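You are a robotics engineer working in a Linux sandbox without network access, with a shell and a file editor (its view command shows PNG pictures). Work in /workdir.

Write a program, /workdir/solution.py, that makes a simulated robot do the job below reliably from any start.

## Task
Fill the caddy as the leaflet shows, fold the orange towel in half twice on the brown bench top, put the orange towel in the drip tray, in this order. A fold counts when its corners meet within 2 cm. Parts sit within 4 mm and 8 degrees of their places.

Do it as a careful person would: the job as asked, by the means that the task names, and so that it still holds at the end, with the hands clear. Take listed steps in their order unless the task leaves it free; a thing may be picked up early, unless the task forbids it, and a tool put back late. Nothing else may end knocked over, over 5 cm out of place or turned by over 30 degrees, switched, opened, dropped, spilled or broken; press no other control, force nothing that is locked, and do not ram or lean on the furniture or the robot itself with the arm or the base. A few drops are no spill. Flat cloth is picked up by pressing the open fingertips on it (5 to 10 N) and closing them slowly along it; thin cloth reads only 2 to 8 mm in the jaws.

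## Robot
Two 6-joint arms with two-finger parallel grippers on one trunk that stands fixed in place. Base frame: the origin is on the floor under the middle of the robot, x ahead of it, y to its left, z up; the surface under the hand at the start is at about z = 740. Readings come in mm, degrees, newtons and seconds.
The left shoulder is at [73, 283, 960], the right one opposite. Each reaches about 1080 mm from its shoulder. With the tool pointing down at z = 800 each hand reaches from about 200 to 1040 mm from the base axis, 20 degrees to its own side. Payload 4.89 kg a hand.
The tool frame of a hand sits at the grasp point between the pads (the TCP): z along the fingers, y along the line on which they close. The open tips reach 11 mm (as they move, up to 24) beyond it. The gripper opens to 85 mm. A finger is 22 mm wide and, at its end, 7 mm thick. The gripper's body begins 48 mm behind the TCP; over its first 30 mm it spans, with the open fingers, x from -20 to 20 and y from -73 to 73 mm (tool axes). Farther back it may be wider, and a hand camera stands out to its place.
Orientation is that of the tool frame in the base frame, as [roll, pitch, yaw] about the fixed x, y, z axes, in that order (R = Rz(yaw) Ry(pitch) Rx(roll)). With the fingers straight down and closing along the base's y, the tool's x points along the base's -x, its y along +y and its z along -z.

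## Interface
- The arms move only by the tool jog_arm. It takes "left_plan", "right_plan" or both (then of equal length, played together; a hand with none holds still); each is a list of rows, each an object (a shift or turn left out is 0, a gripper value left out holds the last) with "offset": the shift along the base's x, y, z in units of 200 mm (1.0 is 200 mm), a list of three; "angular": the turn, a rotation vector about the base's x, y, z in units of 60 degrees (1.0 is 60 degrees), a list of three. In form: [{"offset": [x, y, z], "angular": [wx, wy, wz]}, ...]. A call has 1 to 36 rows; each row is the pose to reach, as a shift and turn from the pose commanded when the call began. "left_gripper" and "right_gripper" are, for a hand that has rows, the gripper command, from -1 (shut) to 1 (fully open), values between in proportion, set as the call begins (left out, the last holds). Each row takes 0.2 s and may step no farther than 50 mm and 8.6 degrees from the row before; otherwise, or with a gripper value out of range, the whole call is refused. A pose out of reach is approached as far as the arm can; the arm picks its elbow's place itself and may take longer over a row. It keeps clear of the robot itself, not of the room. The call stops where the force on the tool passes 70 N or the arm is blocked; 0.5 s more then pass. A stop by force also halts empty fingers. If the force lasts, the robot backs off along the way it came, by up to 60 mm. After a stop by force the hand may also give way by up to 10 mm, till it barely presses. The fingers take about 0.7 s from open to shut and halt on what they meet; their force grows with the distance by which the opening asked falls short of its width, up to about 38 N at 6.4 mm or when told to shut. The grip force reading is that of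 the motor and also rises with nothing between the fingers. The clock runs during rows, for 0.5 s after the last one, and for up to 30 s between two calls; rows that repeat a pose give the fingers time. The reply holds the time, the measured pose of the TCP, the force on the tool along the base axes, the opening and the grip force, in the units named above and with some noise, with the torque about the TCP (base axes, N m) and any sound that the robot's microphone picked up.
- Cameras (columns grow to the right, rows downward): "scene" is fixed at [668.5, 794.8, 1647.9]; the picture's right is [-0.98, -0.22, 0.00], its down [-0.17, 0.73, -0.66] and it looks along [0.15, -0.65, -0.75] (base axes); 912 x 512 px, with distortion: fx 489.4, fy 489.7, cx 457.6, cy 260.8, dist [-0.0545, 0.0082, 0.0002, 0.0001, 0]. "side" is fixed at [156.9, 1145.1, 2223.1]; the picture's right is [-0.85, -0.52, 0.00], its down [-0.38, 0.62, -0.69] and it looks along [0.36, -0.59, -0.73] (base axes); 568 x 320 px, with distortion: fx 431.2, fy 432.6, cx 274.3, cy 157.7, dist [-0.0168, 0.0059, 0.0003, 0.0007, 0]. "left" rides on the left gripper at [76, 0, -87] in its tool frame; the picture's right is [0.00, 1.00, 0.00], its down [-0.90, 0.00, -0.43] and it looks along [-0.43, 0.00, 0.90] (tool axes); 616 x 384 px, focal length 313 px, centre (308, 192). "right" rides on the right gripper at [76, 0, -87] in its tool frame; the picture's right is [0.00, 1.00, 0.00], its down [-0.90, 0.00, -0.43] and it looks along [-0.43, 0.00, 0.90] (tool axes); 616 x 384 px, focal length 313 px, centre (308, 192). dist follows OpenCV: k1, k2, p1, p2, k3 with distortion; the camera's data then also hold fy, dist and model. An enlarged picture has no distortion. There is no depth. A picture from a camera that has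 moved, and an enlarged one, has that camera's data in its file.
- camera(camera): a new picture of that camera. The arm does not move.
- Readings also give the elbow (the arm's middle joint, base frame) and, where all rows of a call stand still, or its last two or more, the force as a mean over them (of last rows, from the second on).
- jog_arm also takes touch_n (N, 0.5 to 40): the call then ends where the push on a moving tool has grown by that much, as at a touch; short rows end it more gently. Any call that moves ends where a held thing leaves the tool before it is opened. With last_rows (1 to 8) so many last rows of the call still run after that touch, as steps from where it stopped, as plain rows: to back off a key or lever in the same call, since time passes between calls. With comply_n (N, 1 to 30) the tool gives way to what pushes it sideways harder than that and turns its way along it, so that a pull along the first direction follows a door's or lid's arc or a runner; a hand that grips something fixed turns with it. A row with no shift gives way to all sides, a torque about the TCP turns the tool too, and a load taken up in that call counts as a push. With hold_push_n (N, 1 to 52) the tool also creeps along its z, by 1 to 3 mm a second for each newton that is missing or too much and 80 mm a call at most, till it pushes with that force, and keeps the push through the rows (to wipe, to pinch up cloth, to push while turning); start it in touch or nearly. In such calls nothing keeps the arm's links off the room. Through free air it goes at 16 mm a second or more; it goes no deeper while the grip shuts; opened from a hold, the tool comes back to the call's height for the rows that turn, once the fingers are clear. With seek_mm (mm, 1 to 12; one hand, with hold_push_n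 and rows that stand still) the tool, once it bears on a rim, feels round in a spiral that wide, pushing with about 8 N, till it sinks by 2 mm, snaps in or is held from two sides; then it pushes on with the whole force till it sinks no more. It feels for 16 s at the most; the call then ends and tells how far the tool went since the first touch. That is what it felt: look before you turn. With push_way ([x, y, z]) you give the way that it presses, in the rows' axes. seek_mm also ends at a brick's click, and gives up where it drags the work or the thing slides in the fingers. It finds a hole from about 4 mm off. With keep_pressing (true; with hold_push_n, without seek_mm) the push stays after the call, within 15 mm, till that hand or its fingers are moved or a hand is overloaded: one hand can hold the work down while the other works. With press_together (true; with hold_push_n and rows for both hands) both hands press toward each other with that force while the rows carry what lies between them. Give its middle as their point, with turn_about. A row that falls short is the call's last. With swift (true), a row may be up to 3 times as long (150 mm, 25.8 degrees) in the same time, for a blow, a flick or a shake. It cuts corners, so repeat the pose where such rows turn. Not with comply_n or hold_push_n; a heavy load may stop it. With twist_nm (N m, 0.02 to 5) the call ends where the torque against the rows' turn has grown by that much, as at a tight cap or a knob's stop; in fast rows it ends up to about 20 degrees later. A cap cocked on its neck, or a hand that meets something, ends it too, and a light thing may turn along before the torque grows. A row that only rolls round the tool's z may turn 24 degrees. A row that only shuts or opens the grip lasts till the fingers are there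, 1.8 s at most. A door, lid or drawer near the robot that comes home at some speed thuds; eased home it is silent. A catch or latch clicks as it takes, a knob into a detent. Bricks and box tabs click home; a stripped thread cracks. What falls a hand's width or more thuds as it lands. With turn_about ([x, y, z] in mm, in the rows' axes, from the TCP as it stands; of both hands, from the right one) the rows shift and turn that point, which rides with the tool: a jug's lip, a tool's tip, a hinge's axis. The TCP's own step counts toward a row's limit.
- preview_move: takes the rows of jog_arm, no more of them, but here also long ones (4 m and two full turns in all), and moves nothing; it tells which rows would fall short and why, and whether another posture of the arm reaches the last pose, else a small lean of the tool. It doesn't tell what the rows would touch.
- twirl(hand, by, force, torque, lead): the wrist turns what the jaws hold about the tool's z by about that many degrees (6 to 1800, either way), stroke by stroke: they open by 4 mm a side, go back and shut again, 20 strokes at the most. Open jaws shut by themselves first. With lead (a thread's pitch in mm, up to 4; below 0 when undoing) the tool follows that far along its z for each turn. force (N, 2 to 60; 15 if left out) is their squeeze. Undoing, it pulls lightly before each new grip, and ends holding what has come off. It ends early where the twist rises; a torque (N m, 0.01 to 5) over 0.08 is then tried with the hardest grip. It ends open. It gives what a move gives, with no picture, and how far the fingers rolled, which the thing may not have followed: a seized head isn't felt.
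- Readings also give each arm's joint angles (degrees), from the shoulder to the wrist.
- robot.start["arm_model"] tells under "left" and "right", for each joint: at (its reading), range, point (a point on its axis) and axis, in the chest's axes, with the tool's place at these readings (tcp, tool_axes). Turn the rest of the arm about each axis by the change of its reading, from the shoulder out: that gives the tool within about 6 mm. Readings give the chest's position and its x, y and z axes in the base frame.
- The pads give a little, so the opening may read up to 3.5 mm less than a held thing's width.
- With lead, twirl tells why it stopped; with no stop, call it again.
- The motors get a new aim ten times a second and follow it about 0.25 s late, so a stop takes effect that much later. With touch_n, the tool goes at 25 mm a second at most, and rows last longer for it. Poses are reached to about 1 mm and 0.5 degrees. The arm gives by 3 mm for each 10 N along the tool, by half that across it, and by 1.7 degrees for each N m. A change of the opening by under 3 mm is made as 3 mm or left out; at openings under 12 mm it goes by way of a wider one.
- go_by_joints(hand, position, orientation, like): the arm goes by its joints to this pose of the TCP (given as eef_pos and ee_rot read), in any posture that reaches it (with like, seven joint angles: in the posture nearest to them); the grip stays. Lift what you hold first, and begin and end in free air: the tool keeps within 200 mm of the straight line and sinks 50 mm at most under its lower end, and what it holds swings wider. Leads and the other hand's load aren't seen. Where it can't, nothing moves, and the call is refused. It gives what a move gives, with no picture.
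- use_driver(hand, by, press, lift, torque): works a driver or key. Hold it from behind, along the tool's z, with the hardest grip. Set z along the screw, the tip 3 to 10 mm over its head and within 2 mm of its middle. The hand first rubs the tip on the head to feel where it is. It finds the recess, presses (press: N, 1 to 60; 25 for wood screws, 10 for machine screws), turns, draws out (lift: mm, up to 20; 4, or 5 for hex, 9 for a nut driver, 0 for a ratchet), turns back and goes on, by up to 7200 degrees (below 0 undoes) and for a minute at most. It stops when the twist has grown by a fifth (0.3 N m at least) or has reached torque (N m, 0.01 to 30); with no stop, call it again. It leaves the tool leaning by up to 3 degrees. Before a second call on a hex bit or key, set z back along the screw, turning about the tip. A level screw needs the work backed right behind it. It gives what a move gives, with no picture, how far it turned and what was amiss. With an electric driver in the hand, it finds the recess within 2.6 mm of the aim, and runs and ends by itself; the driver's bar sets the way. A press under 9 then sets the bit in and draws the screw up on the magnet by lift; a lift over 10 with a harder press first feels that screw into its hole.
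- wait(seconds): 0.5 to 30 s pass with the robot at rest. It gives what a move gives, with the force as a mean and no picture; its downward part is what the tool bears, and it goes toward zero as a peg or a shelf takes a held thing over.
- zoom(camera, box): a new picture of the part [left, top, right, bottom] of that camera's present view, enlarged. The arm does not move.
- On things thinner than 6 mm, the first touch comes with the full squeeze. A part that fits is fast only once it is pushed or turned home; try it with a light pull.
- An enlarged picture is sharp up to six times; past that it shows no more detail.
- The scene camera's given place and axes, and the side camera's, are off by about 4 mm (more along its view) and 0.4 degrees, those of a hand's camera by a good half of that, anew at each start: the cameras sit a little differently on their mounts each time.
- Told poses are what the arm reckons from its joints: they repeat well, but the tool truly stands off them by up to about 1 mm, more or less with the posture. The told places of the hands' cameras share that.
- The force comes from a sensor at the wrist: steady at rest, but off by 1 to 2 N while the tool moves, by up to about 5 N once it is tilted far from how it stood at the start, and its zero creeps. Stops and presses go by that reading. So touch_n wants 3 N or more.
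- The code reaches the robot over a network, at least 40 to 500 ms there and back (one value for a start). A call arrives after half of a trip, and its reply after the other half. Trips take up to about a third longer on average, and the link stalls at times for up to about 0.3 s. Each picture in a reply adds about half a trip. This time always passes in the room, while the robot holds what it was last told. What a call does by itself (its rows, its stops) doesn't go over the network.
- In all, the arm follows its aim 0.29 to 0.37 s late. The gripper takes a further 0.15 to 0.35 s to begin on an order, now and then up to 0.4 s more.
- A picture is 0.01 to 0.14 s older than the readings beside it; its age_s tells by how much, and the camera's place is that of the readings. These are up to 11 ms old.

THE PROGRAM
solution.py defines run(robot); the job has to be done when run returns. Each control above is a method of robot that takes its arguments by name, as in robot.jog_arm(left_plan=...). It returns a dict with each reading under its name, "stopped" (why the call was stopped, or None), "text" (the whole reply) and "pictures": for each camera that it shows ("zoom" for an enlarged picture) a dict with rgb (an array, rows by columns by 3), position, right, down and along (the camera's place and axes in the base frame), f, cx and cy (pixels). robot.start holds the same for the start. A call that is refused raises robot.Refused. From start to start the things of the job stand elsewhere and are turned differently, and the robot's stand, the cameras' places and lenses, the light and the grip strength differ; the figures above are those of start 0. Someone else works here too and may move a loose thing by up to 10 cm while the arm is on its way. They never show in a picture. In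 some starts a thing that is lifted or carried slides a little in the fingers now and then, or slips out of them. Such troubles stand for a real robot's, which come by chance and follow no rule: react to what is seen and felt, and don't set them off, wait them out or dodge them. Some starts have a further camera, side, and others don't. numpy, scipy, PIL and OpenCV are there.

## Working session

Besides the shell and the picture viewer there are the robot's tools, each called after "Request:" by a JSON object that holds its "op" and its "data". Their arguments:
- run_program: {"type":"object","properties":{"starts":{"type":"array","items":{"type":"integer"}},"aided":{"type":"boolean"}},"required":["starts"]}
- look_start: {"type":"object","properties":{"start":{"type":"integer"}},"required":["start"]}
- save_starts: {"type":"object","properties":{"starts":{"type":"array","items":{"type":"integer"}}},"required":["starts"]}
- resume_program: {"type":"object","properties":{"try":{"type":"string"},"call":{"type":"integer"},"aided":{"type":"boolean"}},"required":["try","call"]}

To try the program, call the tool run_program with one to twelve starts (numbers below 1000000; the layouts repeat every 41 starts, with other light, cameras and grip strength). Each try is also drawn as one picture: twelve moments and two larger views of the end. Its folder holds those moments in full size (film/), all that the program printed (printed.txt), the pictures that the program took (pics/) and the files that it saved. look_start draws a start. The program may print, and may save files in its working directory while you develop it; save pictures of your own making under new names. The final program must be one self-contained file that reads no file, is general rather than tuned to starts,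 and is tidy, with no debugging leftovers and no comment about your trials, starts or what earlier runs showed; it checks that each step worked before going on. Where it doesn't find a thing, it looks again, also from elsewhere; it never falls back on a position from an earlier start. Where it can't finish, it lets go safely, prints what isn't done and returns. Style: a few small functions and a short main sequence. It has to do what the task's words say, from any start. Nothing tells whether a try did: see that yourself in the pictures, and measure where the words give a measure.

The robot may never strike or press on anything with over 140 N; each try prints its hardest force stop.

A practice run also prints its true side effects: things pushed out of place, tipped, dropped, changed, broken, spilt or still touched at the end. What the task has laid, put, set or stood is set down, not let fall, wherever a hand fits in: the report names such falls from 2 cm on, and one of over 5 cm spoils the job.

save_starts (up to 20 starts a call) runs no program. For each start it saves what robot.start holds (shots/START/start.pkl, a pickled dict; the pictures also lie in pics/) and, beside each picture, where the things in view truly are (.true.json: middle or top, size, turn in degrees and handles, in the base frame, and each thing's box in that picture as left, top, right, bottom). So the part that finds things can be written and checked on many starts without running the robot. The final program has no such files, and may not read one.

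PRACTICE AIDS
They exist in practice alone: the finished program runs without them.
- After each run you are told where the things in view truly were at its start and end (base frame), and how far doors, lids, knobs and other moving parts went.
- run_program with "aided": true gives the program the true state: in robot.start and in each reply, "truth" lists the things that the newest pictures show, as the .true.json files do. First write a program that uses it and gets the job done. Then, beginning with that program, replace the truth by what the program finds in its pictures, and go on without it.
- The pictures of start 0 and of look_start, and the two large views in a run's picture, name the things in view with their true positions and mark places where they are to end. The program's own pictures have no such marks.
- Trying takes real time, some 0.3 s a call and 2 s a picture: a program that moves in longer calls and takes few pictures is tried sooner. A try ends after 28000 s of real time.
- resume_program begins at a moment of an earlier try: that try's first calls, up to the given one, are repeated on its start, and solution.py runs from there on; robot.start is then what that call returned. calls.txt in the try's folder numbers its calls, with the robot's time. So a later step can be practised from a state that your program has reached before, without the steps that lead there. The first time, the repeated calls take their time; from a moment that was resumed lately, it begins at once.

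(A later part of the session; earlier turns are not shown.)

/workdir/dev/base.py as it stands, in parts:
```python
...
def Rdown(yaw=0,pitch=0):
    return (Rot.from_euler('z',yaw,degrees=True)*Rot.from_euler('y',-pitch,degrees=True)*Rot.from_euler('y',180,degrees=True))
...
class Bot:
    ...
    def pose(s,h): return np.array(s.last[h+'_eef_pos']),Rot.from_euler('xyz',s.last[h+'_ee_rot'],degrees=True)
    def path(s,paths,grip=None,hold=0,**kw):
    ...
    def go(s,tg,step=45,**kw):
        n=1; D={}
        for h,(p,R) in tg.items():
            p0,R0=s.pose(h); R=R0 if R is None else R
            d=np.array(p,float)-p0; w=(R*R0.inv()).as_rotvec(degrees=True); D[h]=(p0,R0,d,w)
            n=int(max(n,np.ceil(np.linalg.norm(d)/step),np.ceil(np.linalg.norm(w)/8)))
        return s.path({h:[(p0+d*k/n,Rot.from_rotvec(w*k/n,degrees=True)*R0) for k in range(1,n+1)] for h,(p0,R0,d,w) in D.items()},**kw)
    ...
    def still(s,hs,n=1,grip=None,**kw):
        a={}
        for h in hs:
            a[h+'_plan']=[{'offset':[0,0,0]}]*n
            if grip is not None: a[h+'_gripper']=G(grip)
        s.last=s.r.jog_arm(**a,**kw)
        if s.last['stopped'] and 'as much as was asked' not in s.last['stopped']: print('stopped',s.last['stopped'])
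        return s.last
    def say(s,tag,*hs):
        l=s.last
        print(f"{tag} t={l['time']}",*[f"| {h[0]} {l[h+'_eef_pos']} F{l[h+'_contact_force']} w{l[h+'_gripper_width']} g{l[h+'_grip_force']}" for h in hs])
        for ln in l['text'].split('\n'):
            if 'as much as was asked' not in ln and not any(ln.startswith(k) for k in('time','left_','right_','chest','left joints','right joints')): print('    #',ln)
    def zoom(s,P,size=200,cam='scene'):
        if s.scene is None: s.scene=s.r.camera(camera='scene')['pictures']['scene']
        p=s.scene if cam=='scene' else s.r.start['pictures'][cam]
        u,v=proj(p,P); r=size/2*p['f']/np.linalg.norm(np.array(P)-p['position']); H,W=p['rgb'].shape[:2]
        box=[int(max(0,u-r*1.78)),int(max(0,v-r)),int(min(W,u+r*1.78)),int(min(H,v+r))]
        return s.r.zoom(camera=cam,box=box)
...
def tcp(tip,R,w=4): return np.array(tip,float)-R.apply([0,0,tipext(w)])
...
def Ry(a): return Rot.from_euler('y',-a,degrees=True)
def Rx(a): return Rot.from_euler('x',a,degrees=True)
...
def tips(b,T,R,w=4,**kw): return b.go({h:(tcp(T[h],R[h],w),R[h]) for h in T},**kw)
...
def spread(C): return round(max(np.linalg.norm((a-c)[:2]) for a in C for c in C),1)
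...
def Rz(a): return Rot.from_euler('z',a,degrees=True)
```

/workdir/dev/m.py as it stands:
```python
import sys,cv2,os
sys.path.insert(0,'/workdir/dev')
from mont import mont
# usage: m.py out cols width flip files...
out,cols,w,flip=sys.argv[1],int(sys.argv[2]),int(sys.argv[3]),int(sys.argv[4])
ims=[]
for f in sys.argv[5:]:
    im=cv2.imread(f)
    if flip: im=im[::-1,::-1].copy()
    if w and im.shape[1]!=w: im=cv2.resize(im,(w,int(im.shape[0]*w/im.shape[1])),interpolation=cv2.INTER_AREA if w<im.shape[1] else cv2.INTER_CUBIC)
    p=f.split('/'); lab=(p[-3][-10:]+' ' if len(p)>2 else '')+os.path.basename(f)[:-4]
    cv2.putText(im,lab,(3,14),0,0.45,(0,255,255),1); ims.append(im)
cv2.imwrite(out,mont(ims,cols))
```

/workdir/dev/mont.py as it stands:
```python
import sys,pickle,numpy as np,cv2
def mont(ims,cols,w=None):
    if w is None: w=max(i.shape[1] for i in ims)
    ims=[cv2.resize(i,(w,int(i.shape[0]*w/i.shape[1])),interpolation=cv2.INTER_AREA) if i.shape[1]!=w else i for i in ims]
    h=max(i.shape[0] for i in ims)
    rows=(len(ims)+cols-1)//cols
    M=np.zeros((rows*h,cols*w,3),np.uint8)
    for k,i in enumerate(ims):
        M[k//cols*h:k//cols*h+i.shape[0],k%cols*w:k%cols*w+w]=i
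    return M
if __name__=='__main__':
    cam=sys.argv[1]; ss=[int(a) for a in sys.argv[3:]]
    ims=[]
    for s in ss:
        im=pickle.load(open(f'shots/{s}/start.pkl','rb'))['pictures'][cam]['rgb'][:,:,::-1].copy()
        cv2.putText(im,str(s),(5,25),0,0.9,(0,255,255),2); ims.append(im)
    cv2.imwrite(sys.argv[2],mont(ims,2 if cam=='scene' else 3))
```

View /workdir/v/a.png

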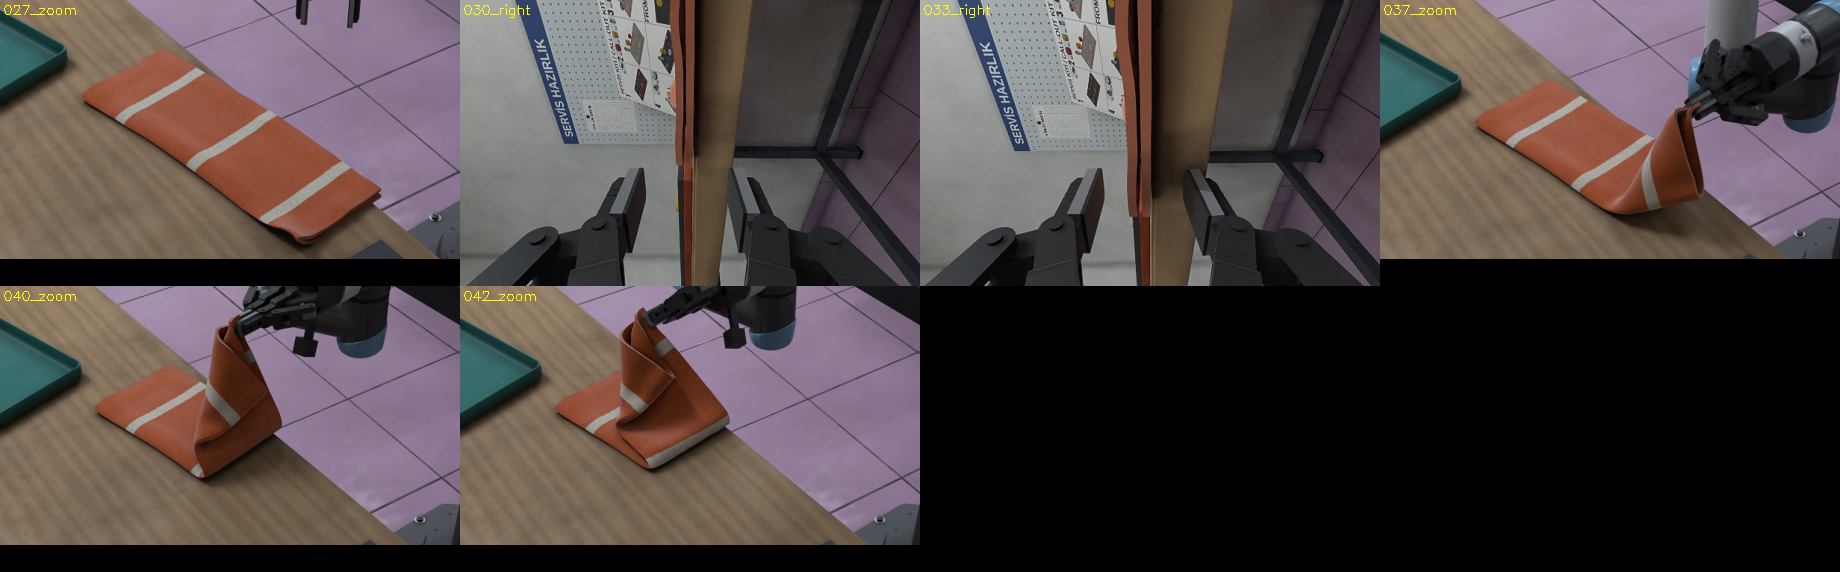

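```bash
cd /workdir && ls . dev runs && cat dev/base.py && cat dev/e4.py && cat dev/show.sh
```

```text
.:
dev
pics
runs
shots
solution.py
start0
v

dev:
base.py
e2.py
e3.py
e4.py
m.py
mont.py
show.sh
summ.py
truthcut.txt

runs:
003_start0
004_start0
005_start26
006_start26
007_start12
008_start12
009_start12
010_start12
011_start12
012_start12
013_start12
014_start12
015_start12
016_start12
017_start12
018_start12
import numpy as np, cv2, pickle
from scipy.spatial.transform import Rotation as Rot
def Rdown(yaw=0,pitch=0):
    return (Rot.from_euler('z',yaw,degrees=True)*Rot.from_euler('y',-pitch,degrees=True)*Rot.from_euler('y',180,degrees=True))
def G(w): return float(np.clip(w/42.5-1,-1,1))
def proj(p,P):
    d=np.array(P,float)-p['position']; z=d@p['along']
    return np.array([p['cx']+p['f']*(d@p['right'])/z,p['cy']+p['f']*(d@p['down'])/z])
class Bot:
    def __init__(s,robot):
        s.r=robot; s.last=robot.start; s.scene=robot.start['pictures'].get('scene') if 'pictures' in robot.start else None
    def pose(s,h): return np.array(s.last[h+'_eef_pos']),Rot.from_euler('xyz',s.last[h+'_ee_rot'],degrees=True)
    def path(s,paths,grip=None,hold=0,**kw):
        a={}
        for h,pts in paths.items():
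            p0,R0=s.pose(h)
            rows=[dict(offset=list((np.array(p,float)-p0)/200),angular=list(((R0 if R is None else R)*R0.inv()).as_rotvec(degrees=True)/60)) for p,R in pts]
            a[h+'_plan']=rows+[rows[-1]]*hold
            if grip is not None: a[h+'_gripper']=G(grip)
        s.last=s.r.jog_arm(**a,**kw)
        if s.last['stopped'] and 'as much as was asked' not in s.last['stopped']: print('stopped',s.last['stopped'])
        return s.last
    def go(s,tg,step=45,**kw):
        n=1; D={}
        for h,(p,R) in tg.items():
            p0,R0=s.pose(h); R=R0 if R is None else R
            d=np.array(p,float)-p0; w=(R*R0.inv()).as_rotvec(degrees=True); D[h]=(p0,R0,d,w)
            n=int(max(n,np.ceil(np.linalg.norm(d)/step),np.ceil(np.linalg.norm(w)/8)))
        return s.path({h:[(p0+d*k/n,Rot.from_rotvec(w*k/n,degrees=True)*R0) for k in range(1,n+1)] for h,(p0,R0,d,w) in D.items()},**kw)
    def move(s,h,p,R=None,**kw): return s.go({h:(p,R)},**kw)
    def by(s,h,d,**kw): return s.move(h,s.pose(h)[0]+d,**kw)
    def still(s,hs,n=1,grip=None,**kw):
        a={}
        for h in hs:
            a[h+'_plan']=[{'offset':[0,0,0]}]*n
            if grip is not None: a[h+'_gripper']=G(grip)
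        s.last=s.r.jog_arm(**a,**kw)
        if s.last['stopped'] and 'as much as was asked' not in s.last['stopped']: print('stopped',s.last['stopped'])
        return s.last
    def say(s,tag,*hs):
        l=s.last
        print(f"{tag} t={l['time']}",*[f"| {h[0]} {l[h+'_eef_pos']} F{l[h+'_contact_force']} w{l[h+'_gripper_width']} g{l[h+'_grip_force']}" for h in hs])
        for ln in l['text'].split('\n'):
            if 'as much as was asked' not in ln and not any(ln.startswith(k) for k in('time','left_','right_','chest','left joints','right joints')): print('    #',ln)
    def zoom(s,P,size=200,cam='scene'):
        if s.scene is None: s.scene=s.r.camera(camera='scene')['pictures']['scene']
        p=s.scene if cam=='scene' else s.r.start['pictures'][cam]
        u,v=proj(p,P); r=size/2*p['f']/np.linalg.norm(np.array(P)-p['position']); H,W=p['rgb'].shape[:2]
        box=[int(max(0,u-r*1.78)),int(max(0,v-r)),int(min(W,u+r*1.78)),int(min(H,v+r))]
        return s.r.zoom(camera=cam,box=box)
    def towel(s,tag='',r=None):
        r=r or s.r.camera(camera='scene')
        for t in r.get('truth',[]):
            if 'towel' in t['name']:
                print('TOWEL',tag,[[int(a) for a in c] for c in t['own_corners']],t['top_z'],{k:v for k,v in t.items() if k not in('name','own_corners','corners','top_z','centre')}); return np.array(t['own_corners'])
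def tipext(w): return np.interp(w,[0,12,25,40,55,70,85],[23.9,24.6,24.2,22.5,20,16.2,11.1])
def tcp(tip,R,w=4): return np.array(tip,float)-R.apply([0,0,tipext(w)])
H=['left','right']
def pinch(b,h,P,R,W,push=7,shift=None,quiet=False):
    b.move(h,tcp(np.array(P)+[0,0,50],R),R,grip=W)
    b.move(h,tcp(np.array(P)+[0,0,10],R,W),R,hold=1)
    b.by(h,[0,0,-25],step=4,touch_n=3)
    b.still([h],4,hold_push_n=push)
    if shift is None: b.still([h],4,grip=0,hold_push_n=push)
    else: b.by(h,shift,step=np.linalg.norm(shift)/8,grip=0,hold_push_n=push)
    if not quiet: b.say('shut',h)
    return b.last[h+'_gripper_width']
def arc(b,S,E,Rf,height,fs,show=None,n=6):
    def pt(h,f):
        a=np.pi*f; R=Rf(h,f)
        p=S[h]+(E[h]-S[h])*(1-np.cos(a))/2+[0,0,height*np.sin(a)]
        return tcp(p,R),R
    for f0,f1 in zip(fs,fs[1:]):
        b.path({h:[pt(h,f) for f in np.linspace(f0,f1,n+1)[1:]] for h in S}); b.say('arc',*S)
        if show: show(f1)
def tip(b,h): p,R=b.pose(h); return p+R.apply([0,0,24])
def Ry(a): return Rot.from_euler('y',-a,degrees=True)
def Rx(a): return Rot.from_euler('x',a,degrees=True)
def pinch2(b,P,R,W,push=7,shift=None):
    hs=list(P)
    b.go({h:(tcp(np.array(P[h])+[0,0,50],R[h]),R[h]) for h in hs},grip=W)
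    b.go({h:(tcp(np.array(P[h])+[0,0,6],R[h],W),R[h]) for h in hs},hold=1)
    b.still(hs,8,hold_push_n=push); b.say('press',*hs)
    if shift is None: b.still(hs,4,grip=0,hold_push_n=push)
    else: b.go({h:(b.pose(h)[0]+shift,None) for h in hs},step=np.linalg.norm(shift)/8,grip=0,hold_push_n=push)
    b.say('shut',*hs)
def tips(b,T,R,w=4,**kw): return b.go({h:(tcp(T[h],R[h],w),R[h]) for h in T},**kw)
def lay(b,hs,R,u,L,lean,zend=12,show=None,zt=740,back=0):
    """hands hold a hanging fold of length L; u: direction in which the fold travels"""
    S={h:tip(b,h) for h in hs}; ax=np.cross(u,[0,0,1.])
    def pt(h,f):
        Rr=Rot.from_rotvec(-ax*lean*min(1,f*1.2),degrees=True)*R[h]
        p=S[h]+np.array(u)*(L+back)*f; p[2]=S[h][2]+(zt+zend-S[h][2])*f
        return tcp(p,Rr),Rr
    for f0,f1 in((0,.5),(.5,1)):
        b.path({h:[pt(h,f) for f in np.linspace(f0,f1,9)[1:]] for h in hs}); b.say('lay',*hs)
        if show: show(f1)
def lay(b,hs,R,u,L,lean,zend=12,show=None,zt=740,run=100,dip=25,extra=15,step=20):
    """tips start L+8 over the top"""
    S={h:tip(b,h) for h in hs}; ax=np.cross(u,[0,0,1.]); u=np.array(u,float)
    key=[(0,L+8),(run,L-dip),(run+(L-dip)*.6+extra,(L-dip)*.5+zend*.5),(run+L-dip+extra,zend)]
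    for (d0,z0),(d1,z1) in zip(key,key[1:]):
        n=int(np.ceil(np.hypot(d1-d0,z1-z0)/step))
        def pt(h,f):
            Rr=Rot.from_rotvec(-ax*lean,degrees=True)*R[h]
            p=S[h]+u*(d0+(d1-d0)*f); p[2]=zt+z0+(z1-z0)*f
            return tcp(p,Rr),Rr
        b.path({h:[pt(h,f) for f in np.linspace(0,1,n+1)[1:]] for h in hs}); #b.say('lay',*hs)
        if show: show(d1)
def leaned(R,u,lean): return {h:Rot.from_rotvec(-np.cross(u,[0,0,1.])*lean,degrees=True)*R[h] for h in R}
def spread(C): return round(max(np.linalg.norm((a-c)[:2]) for a in C for c in C),1)
def lay(b,hs,R,u,L,lean,zend=12,show=None,zt=740,run=100,dip=25,extra=15,step=20,lean2=None):
    S={h:tip(b,h) for h in hs}; ax=np.cross(u,[0,0,1.]); u=np.array(u,float); lean2=lean if lean2 is None else lean2
    key=np.array([(0,L+8,lean),(run,L-dip,lean),(run+(L-dip)*.6+extra,(L-dip)*.5+zend*.5,(lean+lean2)/2),(run+L-dip+extra,zend,lean2)])
    for k0,k1 in zip(key,key[1:]):
        n=int(np.ceil(np.linalg.norm((k1-k0)[:2])/step))
        def pt(h,f):
            d,z,l=k0+(k1-k0)*f
            Rr=Rot.from_rotvec(-ax*l,degrees=True)*R[h]
            p=S[h]+u*d; p[2]=zt+z
            return tcp(p,Rr),Rr
        b.path({h:[pt(h,f) for f in np.linspace(0,1,n+1)[1:]] for h in hs})
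        if show: show(k1[0])
def follow(b,hs,R,u,key,show=None,zt=740,step=20):
    """key: rows of (distance along u, tip height, lean), from where the tips are"""
    S={h:tip(b,h) for h in hs}; ax=np.cross(u,[0,0,1.]); u=np.array(u,float); key=np.array(key,float)
    for k0,k1 in zip(key,key[1:]):
        n=int(max(np.ceil(np.linalg.norm((k1-k0)[:2])/step),np.ceil(abs(k1[2]-k0[2])/5)))
        def pt(h,f):
            d,z,l=k0+(k1-k0)*f
            Rr=Rot.from_rotvec(-ax*l,degrees=True)*R[h]
            p=S[h]+u*d; p[2]=zt+z
            return tcp(p,Rr),Rr
        b.path({h:[pt(h,f) for f in np.linspace(0,1,n+1)[1:]] for h in hs})
        if show: show(k1[0])
def rel(C): return np.round(C-C[0]).astype(int)[1:].tolist(),spread(C)
def Rz(a): return Rot.from_euler('z',a,degrees=True)
def fold1(b,robot):
    W=42
    C=b.towel('start')
    R={'left':Rdown(-90),'right':Rdown(90)}
    b.go({'left':([750,200,900],R['left']),'right':([750,-200,900],R['right'])},grip=10)
    P={'right':C[0]+[25,25,0],'left':C[3]+[25,-25,0]}
    tips(b,{h:P[h]+[0,0,6] for h in H},R,10,hold=1)
    b.still(H,8,hold_push_n=4)
    b.go({'left':(b.pose('left')[0]+[-15,0,0],None),'right':(b.pose('right')[0]+[-35,0,0],None)},step=5,hold_push_n=4)
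    b.go({h:(b.pose(h)[0]+[0,0,50],None) for h in H})
    C=b.towel('flat')
    pinch2(b,{'right':(C[0]+C[1])/2+[0,16,0],'left':(C[2]+C[3])/2+[0,-16,0]},R,W)
    S={h:tip(b,h) for h in H}; lean=30
    tips(b,{h:S[h]+[0,0,150] for h in H},R,step=20,grip=0)
    A=Rz(7); u=A.apply([1,0,0]); mid=(S['left']+S['right'])/2; half=np.linalg.norm(S['left']-S['right'])/2
    R={h:A*R[h] for h in H}
    end=np.array([595-28+133,170,0.]); T={'left':end-u*215+[0,0,890]}; T['right']=T['left']-A.apply([0,2*half,0])
    tips(b,T,leaned(R,u,lean),step=25,hold=2)
    tips(b,{h:T[h]-[0,0,45] for h in H},leaned(R,u,lean),step=25)
    follow(b,H,R,u,[(0,105,30),(130,80,30),(215,12,35)],show=lambda f:b.towel(f))
    b.still(H,3,grip=20)
    b.go({h:(b.pose(h)[0]+[25,0,50],None) for h in H},step=15)
    b.go({'left':([560,450,1000],Rdown()),'right':([520,0,900],Rdown(45,30))},grip=50)
    return b.towel('fold1',b.zoom([660,-15,760],330))
def fold2(b,robot,C,DY=14,lean=90,height=150,back=0):
    h='right'
    a=np.degrees(np.arctan2(C[0][0]-C[3][0],C[3][1]-C[0][1])); A=Rz(a); print('angle',a)
    R0=A*Ry(lean)*Rdown(90)
    e=(C[2]+C[3])/2; P=e+A.apply([22,-DY,0]); P[2]=745
    b.move(h,tcp(P+[-70,0,60],R0),R0,grip=45); b.say('pre',h)
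    b.move(h,tcp(P+[-50,0,0],R0),R0,hold=1); robot.camera(camera=h)
    b.move(h,tcp(P,R0),R0,step=10,hold=1); b.say('in',h); robot.camera(camera=h)
    b.still([h],1,grip=0); b.say('shut',h); C=b.towel('shut')
    S={h:tip(b,h)}; E={h:(C[0]+C[1])/2+A.apply([22,DY+back,0])}; E[h][2]=765
    arc(b,S,E,lambda h,f:A*Rx(180*f)*Ry(lean)*Rdown(90),height,[0,.3,.55,.8,1],lambda f:b.towel(f,b.zoom([660,-15,800],350)),n=9)
    robot.camera(camera=h)
    b.still([h],3,grip=20)
    b.by(h,A.apply([-60,0,0]),step=10)
    C=b.towel('fold2',b.zoom([680,-115,760],200)); print(rel(C)); robot.camera(camera=h)
#!/bin/bash
# show.sh [run-dir] cols width  pattern : montage of the run's own pictures
R=${1:-$(ls -d /workdir/runs/* | tail -1)}; [ "$R" = l ] && R=$(ls -d /workdir/runs/* | tail -1)
cd $R/pics; python3 /workdir/dev/m.py /workdir/v/a.png ${2:-3} ${3:-600} 0 $(ls *.png | grep -v ^000 | grep -E "${4:-.}")
```

```bash
cd /workdir && cat dev/e2.py && cat dev/e3.py && cat dev/m.py && cat shots/12/*.true.json | head -c 5000; ls shots/12 shots/12/pics
```

```text
def run(robot):
    b=Bot(robot); lean=30
    C=b.towel('fold1')
    h='right'; R={h:Rdown()}; u=[0,-1,0]
    pinch2(b,{h:C.mean(0)+[-DX,DY,4]},R,W); C=b.towel('shut')
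    S=tip(b,h); L=219-W/2
    tips(b,{h:S+[0,0,L+20]},R,step=20,grip=0); C=b.towel('up')
    tips(b,{h:S+[0,200,L+15]},leaned(R,u,lean),step=20,hold=3)
    follow(b,[h],R,u,[(0,L+12,30),(100,L-30,30),(200,70,40),(280,12,L2),(330,12,L2)],show=lambda f:b.towel(f))
    b.zoom([735,-50,760],200); robot.camera(camera=h)
    b.still([h],3,grip=22)
    b.by(h,[0,-50,35],step=15)
    b.move(h,[620,-200,950],Rdown(),grip=85)
    C=b.towel('fold2',b.zoom([735,-50,760],200)); print(rel(C))
def run(robot):
    b=Bot(robot)
    C=b.towel('fold1')
    h='right'; R={h:Rdown()}; u=[0,-1,0]
    pinch2(b,{h:(C[2]+C[3])/2+[-DX,-W/2-9,2]},R,W); C=b.towel('shut',b.zoom([735,150,760],200))
    S={h:tip(b,h)}; E={h:np.array([S[h][0],C[0][1]+END,775])}
    arc(b,S,E,lambda h,f:Rx(52*f)*R[h],140,[0,.5,.8,1],lambda f:b.towel(f,b.zoom([735,-80,800],300)),n=10)
    robot.camera(camera=h)
    b.still([h],3,grip=30)
    b.by(h,[0,-60,30],step=10)
    b.move(h,[620,-200,950],Rdown(),grip=85)
    C=b.towel('fold2',b.zoom([735,-115,760],200)); print(rel(C))
import sys,cv2,os
sys.path.insert(0,'/workdir/dev')
from mont import mont
# usage: m.py out cols width flip files...
out,cols,w,flip=sys.argv[1],int(sys.argv[2]),int(sys.argv[3]),int(sys.argv[4])
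ims=[]
for f in sys.argv[5:]:
    im=cv2.imread(f)
    if flip: im=im[::-1,::-1].copy()
    if w and im.shape[1]!=w: im=cv2.resize(im,(w,int(im.shape[0]*w/im.shape[1])),interpolation=cv2.INTER_AREA if w<im.shape[1] else cv2.INTER_CUBIC)
    p=f.split('/'); lab=(p[-3][-10:]+' ' if len(p)>2 else '')+os.path.basename(f)[:-4]
    cv2.putText(im,lab,(3,14),0,0.45,(0,255,255),1); ims.append(im)
cv2.imwrite(out,mont(ims,cols))
shots/12:
pics
start.pkl

shots/12/pics:
000_left.json
000_left.png
000_left.true.json
000_right.json
000_right.png
000_right.true.json
000_scene.json
000_scene.png
000_scene.true.json
000_side.json
000_side.png
000_side.true.jsoncat: 'shots/12/*.true.json': No such file or directory
```

```bash
cd /workdir && cat shots/12/pics/000_scene.true.json | python3 -c "
import json,sys
d=json.load(sys.stdin)
for t in (d if isinstance(d,list) else d.get('things',d)): print(json.dumps(t,ensure_ascii=False))
"; ls start0/pics; ls runs/018_start12
```

```text
{"name": "mains filter", "centre": [935.0, 248.0, 767.0], "size": [25.0, 25.0, 54.0], "yaw": -50.0, "tilt": 0, "foot_top_z": [740.0, 794.0], "box": [395, 311, 409, 334]}
{"name": "grease tub", "centre": [850.0, 507.0, 759.0], "size": [41.0, 41.0, 37.0], "yaw": -89.0, "tilt": 0, "foot_top_z": [740.0, 777.0], "box": [507, 376, 529, 404]}
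{"name": "blanking cap", "centre": [845.0, 281.0, 750.0], "size": [29.0, 29.0, 20.0], "yaw": -83.0, "tilt": 0, "foot_top_z": [740.0, 760.0], "box": [440, 307, 454, 323]}
{"name": "door catch", "centre": [937.0, 321.0, 754.0], "size": [50.0, 26.0, 28.0], "yaw": -82.0, "tilt": 0, "foot_top_z": [740.0, 768.0], "box": [409, 336, 436, 363]}
{"name": "sealed bearing", "centre": [843.0, 349.0, 747.0], "size": [47.0, 47.0, 14.0], "yaw": -67.0, "tilt": 0, "foot_top_z": [740.0, 754.0], "box": [457, 325, 480, 348]}
{"name": "thermostat", "centre": [1050.0, 487.0, 755.0], "size": [32.0, 32.0, 30.0], "yaw": -91.0, "tilt": 0, "foot_top_z": [740.0, 770.0], "box": [414, 440, 432, 461]}
{"name": "tape reel", "centre": [989.0, 395.0, 748.0], "size": [55.0, 55.0, 17.0], "yaw": -101.0, "tilt": 0, "foot_top_z": [740.0, 757.0], "box": [408, 376, 437, 407]}
{"name": "motor brush", "centre": [840.0, 449.0, 754.0], "size": [40.0, 16.0, 28.0], "yaw": -99.0, "tilt": 0, "foot_top_z": [740.0, 768.0], "box": [492, 358, 509, 381]}
{"name": "orange towel", "centre": [805.0, -15.0, 744.0], "corners": [[671.0, -225.0, 743.0], [944.0, -225.0, 743.0], [953.0, 192.0, 743.0], [657.0, 194.0, 744.0]], "top_z": 769.0, "own_corners": [[671.0, -225.0, 743.0], [944.0, -225.0, 743.0], [953.0, 192.0, 743.0], [657.0, 194.0, 744.0]], "lies_open": 0.99, "box": [306, 176, 487, 316]}
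{"name": "brown bench top", "top": [960.0, 0.0, 740.0], "size": [1380.0, 730.0], "yaw": -90.0}
{"name": "drip", "top": [898.0, -391.0, 744.0], "size": [224.0, 284.0], "yaw": -77.0}
{"name": "spares caddy", "centre": [710.0, 370.0, 748.0], "size": [270.0, 160.0, 16.0], "yaw": -90.0, "tilt": 0, "foot_top_z": [740.0, 756.0], "box": [454, 256, 594, 377]}
{"name": "drip tray", "centre": [898.0, -391.0, 752.0], "size": [230.0, 290.0, 25.0], "yaw": -77.0, "tilt": 0, "foot_top_z": [740.0, 765.0], "box": [231, 139, 357, 219]}
000_left.json
000_left.png
000_right.json
000_right.png
000_scene.json
000_scene.png
000_side.json
000_side.png
calls.txt
film
film.png
pics
printed.txt
solution.py
```

View /workdir/start0/pics/000_scene.png

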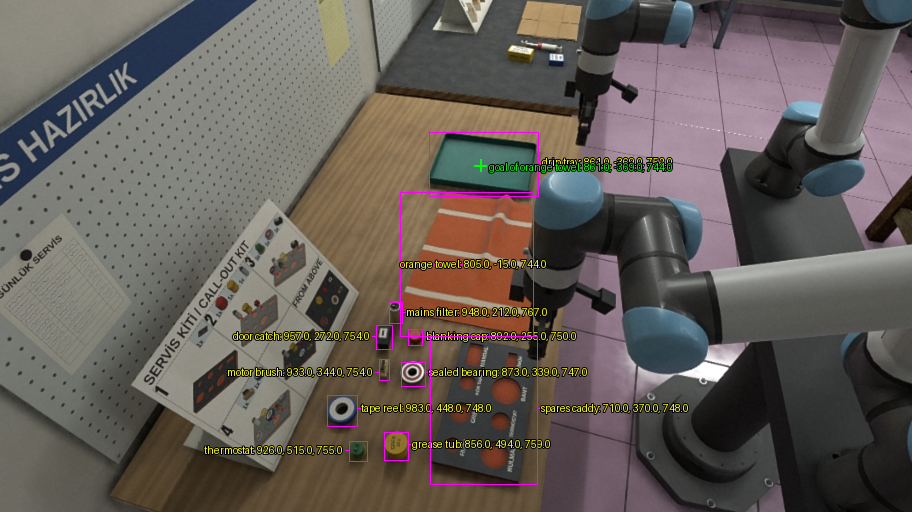

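```bash
cd /workdir && cat > dev/pair.py <<'EOF'
SIDE={'left':1,'right':-1}
def pairpose(M,phi,s,lean,splay,w=4):
    out={}
    for h,k in SIDE.items():
        R=Rz(phi)*Ry(-lean)*Rx(-k*splay)*Rdown(-90*k)
        out[h]=(tcp(np.array(M,float)+Rz(phi).apply([0,k*s,0]),R,w),R)
    return out
def pairpath(b,keys,s,splay,step=22,hold=0,**kw):
    """keys: (x,y,z,phi,lean)"""
    keys=np.array(keys,float); rows=[]
    for k0,k1 in zip(keys,keys[1:]):
        n=int(max(1,np.ceil(np.linalg.norm((k1-k0)[:3])/step),np.ceil(np.linalg.norm((k1-k0)[3:])/5)))
        rows+=[k0+(k1-k0)*f for f in np.linspace(0,1,n+1)[1:]]
    for i in range(0,len(rows),30):
        P=[pairpose(r[:3],r[3],s,r[4],splay) for r in rows[i:i+30]]
        b.path({h:[p[h] for p in P] for h in H},hold=hold if i+30>=len(rows) else 0,**kw)
        for ln in b.last['text'].split('\n'):
            if 'row' in ln: print('  #',ln[:200])
def pairpinch(b,M,phi,s,splay,W,push=7):
    M=np.array(M,float)
    b.go(pairpose(M+[0,0,60],phi,s,0,splay),grip=W)
    b.go(pairpose(M+[0,0,6+11*np.sin(np.radians(splay))],phi,s,0,splay,W),hold=1)
    b.still(H,8,hold_push_n=push)
    b.still(H,4,grip=0,hold_push_n=push); b.say('shut',*H)
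def T(b,tag,zoom=None):
    r=b.zoom(*zoom) if zoom else b.r.camera(camera='scene')
    for t in r['truth']:
        if 'towel' in t['name']:
            C=np.array(t['own_corners']); print(tag,C.astype(int).tolist(),'top',t['top_z'],'pairs',int(np.linalg.norm((C[0]-C[1])[:2])),int(np.linalg.norm((C[2]-C[3])[:2])),'spread',spread(C)); return C
def flatten(b):
    C=T(b,'start')
    R={'left':Rdown(-90),'right':Rdown(90)}
    b.go({'left':([750,200,900],R['left']),'right':([750,-200,900],R['right'])},grip=10)
    P={'right':C[0]+[25,25,0],'left':C[3]+[25,-25,0]}
    tips(b,{h:P[h]+[0,0,6] for h in H},R,10,hold=1)
    b.still(H,8,hold_push_n=4)
    b.go({'left':(b.pose('left')[0]+[-15,0,0],None),'right':(b.pose('right')[0]+[-35,0,0],None)},step=5,hold_push_n=4)
    b.go({h:(b.pose(h)[0]+[0,0,50],None) for h in H})
    return T(b,'flat')
def fold1(b,C,xe=760,ye=-10,phi1=0):
    A,B=(C[0]+C[1])/2,(C[2]+C[3])/2; M=(A+B)/2; s=np.linalg.norm(B-A)/2-16; phi=np.degrees(np.arctan2(A[0]-B[0],B[1]-A[1]))
    pairpinch(b,M,phi,s,0,42)
    u=Rz(phi1).apply([1,0,0]); E=np.array([xe,ye,740.]); k=lambda d,z,l:[*(E-u*d+[0,0,z]),phi1,l]
    pairpath(b,[[*M,phi,0],[M[0],M[1],890,phi,0],k(240,150,30),k(240,105,30)],s,0,hold=2)
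    pairpath(b,[k(240,105,30),k(110,85,30),k(0,12,35)],s,0)
    b.still(H,3,grip=20)
    b.go({h:(b.pose(h)[0]+u*25+[0,0,60],None) for h in H},step=15)
    return T(b,'fold1',([690,-15,760],330))
def fold2(b,C,xe=810,ye=-15,splay=12,W=50,off=0,inset=18):
    A,B=(C[0]+C[1])/2,(C[2]+C[3])/2; phi=np.degrees(np.arctan2(B[1]-A[1],B[0]-A[0])); u=Rz(phi).apply([1,0,0])
    M=(A+B)/2+Rz(phi).apply([off,-72,2]); s=72-inset
    b.go({'left':([600,150,900],Rdown(-45)),'right':([750,-150,900],Rdown(135))})
    pairpinch(b,M,phi,s,splay,W); T(b,'shut',([690,-15,790],330))
    pairpath(b,[[*M,phi,0],[M[0],M[1],955,phi,0]],s,splay,hold=1); T(b,'up',([690,-15,850],330))
    pairpath(b,[[M[0],M[1],955,phi,0],[520,ye,955,0,15],[520,ye,885,0,30]],s,splay,hold=3); T(b,'front',([520,-15,820],330))
    pairpath(b,[[520,ye,885,0,30],[595,ye,880,0,30],[xe-100,ye,830,0,30]],s,splay); T(b,'mid',([650,-15,790],330))
    pairpath(b,[[xe-100,ye,830,0,30],[xe,ye,757,0,35]],s,splay); T(b,'down',([700,-15,790],330))
    b.still(H,3,grip=26)
    b.go({h:(b.pose(h)[0]+[25,0,60],None) for h in H},step=15)
    b.go({'left':([650,300,950],Rdown(-45)),'right':([650,-300,950],Rdown(45))})
    return T(b,'fold2',([710,-15,760],200))
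EOF
cat dev/base.py dev/pair.py > solution.py; cat >> solution.py <<'EOF'
def run(robot):
    b=Bot(robot)
    C=flatten(b); C=fold1(b,C); C=fold2(b,C)
EOF
```

```text
(no output)
```

Request:
{"op": "run_program", "data": {"starts": [12], "aided": true}}

```text
start 12: the program ran to its end; ended at 65 s after 34 calls; force stops 0; side effects: none; picture: runs/019_start12/film.png
truly, at the start (base frame, mm): mains filter middle [935.0, 248.0, 767.0], turned -50.0 degrees; grease tub middle [850.0, 507.0, 759.0], turned -89.0 degrees; blanking cap middle [845.0, 281.0, 750.0], turned -83.0 degrees; door catch middle [937.0, 321.0, 754.0], turned -82.0 degrees; sealed bearing middle [843.0, 349.0, 747.0], turned -67.0 degrees; thermostat middle [1050.0, 487.0, 755.0], turned -91.0 degrees; tape reel middle [989.0, 395.0, 748.0], turned -101.0 degrees; motor brush middle [840.0, 449.0, 754.0], turned -99.0 degrees; orange towel middle [805.0, -15.0, 744.0], its own corners [[671.0, -225.0, 743.0], [944.0, -225.0, 743.0], [953.0, 192.0, 743.0], [657.0, 194.0, 744.0]], 99% lying open; brown bench top top [960.0, 0.0, 740.0], turned -90.0 degrees; drip top [898.0, -391.0, 744.0], turned -77.0 degrees; spares caddy middle [710.0, 370.0, 748.0], turned -90.0 degrees; drip tray middle [898.0, -391.0, 752.0], turned -77.0 degrees
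truly, at the end (base frame, mm): mains filter middle [935.0, 248.0, 767.0], turned -50.0 degrees; grease tub middle [850.0, 507.0, 759.0], turned -89.0 degrees; blanking cap middle [845.0, 281.0, 750.0], turned -83.0 degrees; door catch middle [937.0, 321.0, 754.0], turned -82.0 degrees; sealed bearing middle [843.0, 349.0, 747.0], turned -67.0 degrees; thermostat middle [1050.0, 487.0, 755.0], turned -91.0 degrees; tape reel middle [989.0, 395.0, 748.0], turned -101.0 degrees; motor brush middle [840.0, 449.0, 754.0], turned -99.0 degrees; orange towel middle [683.0, -26.0, 752.0], its own corners [[597.0, 66.0, 748.0], [553.0, -49.0, 733.0], [558.0, -34.0, 722.0], [604.0, 67.0, 743.0]], 31% lying open; brown bench top top [960.0, 0.0, 740.0], turned -90.0 degrees; drip top [898.0, -391.0, 744.0], turned -77.0 degrees; spares caddy middle [710.0, 370.0, 748.0], turned -90.0 degrees; drip tray middle [898.0, -391.0, 752.0], turned -77.0 degrees
start [[671, -225, 743], [944, -225, 743], [953, 192, 743], [657, 194, 744]] top 769.0 pairs 273 296 spread 507.9
flat [[638, -224, 743], [937, -226, 743], [941, 192, 743], [643, 194, 744]] top 746.0 pairs 299 298 spread 514.7
shut t=19.3 | l [792.5, 176.9, 767.5] F[0.7, -1.2, 6.7] w4.8 g21.6 | r [788.0, -208.7, 767.3] F[-1.5, 0.0, 8.1] w4.5 g20.8
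fold1 [[634, -220, 749], [634, -218, 743], [632, 200, 744], [630, 197, 750]] top 764.0 pairs 2 3 spread 420.0
shut t=44.9 | l [648.6, -10.6, 771.6] F[0.4, -1.1, 6.8] w4.8 g20.9 | r [761.1, -9.3, 769.3] F[-0.5, 0.7, 6.2] w8.3 g20.7
shut [[629, -200, 749], [629, -199, 743], [626, 180, 743], [623, 176, 750]] top 767.0 pairs 1 5 spread 380.0
up [[633, -19, 760], [690, -44, 743], [692, 31, 743], [632, 4, 760]] top 969.0 pairs 62 65 spread 77.3
front [[502, 56, 696], [499, -55, 646], [520, -44, 645], [520, 58, 692]] top 900.0 pairs 111 102 spread 114.9
mid [[555, 65, 731], [537, -46, 682], [557, -32, 674], [562, 67, 730]] top 844.0 pairs 112 99 spread 115.7
  # left hand out of reach, approached as far as the arm can: row 4 (row 4: joint 3 at its end (1 is at the shoulder); short by 12.0 mm and 1.0 degrees)
down [[596, 66, 748], [553, -49, 733], [558, -34, 722], [604, 67, 743]] top 801.0 pairs 122 110 spread 126.7
fold2 [[597, 66, 748], [553, -49, 733], [558, -34, 722], [604, 67, 743]] top 781.0 pairs 123 110 spread 126.7
```

```bash
cd /workdir && bash dev/show.sh l 3 600 zoom
```

```text
(no output)
```

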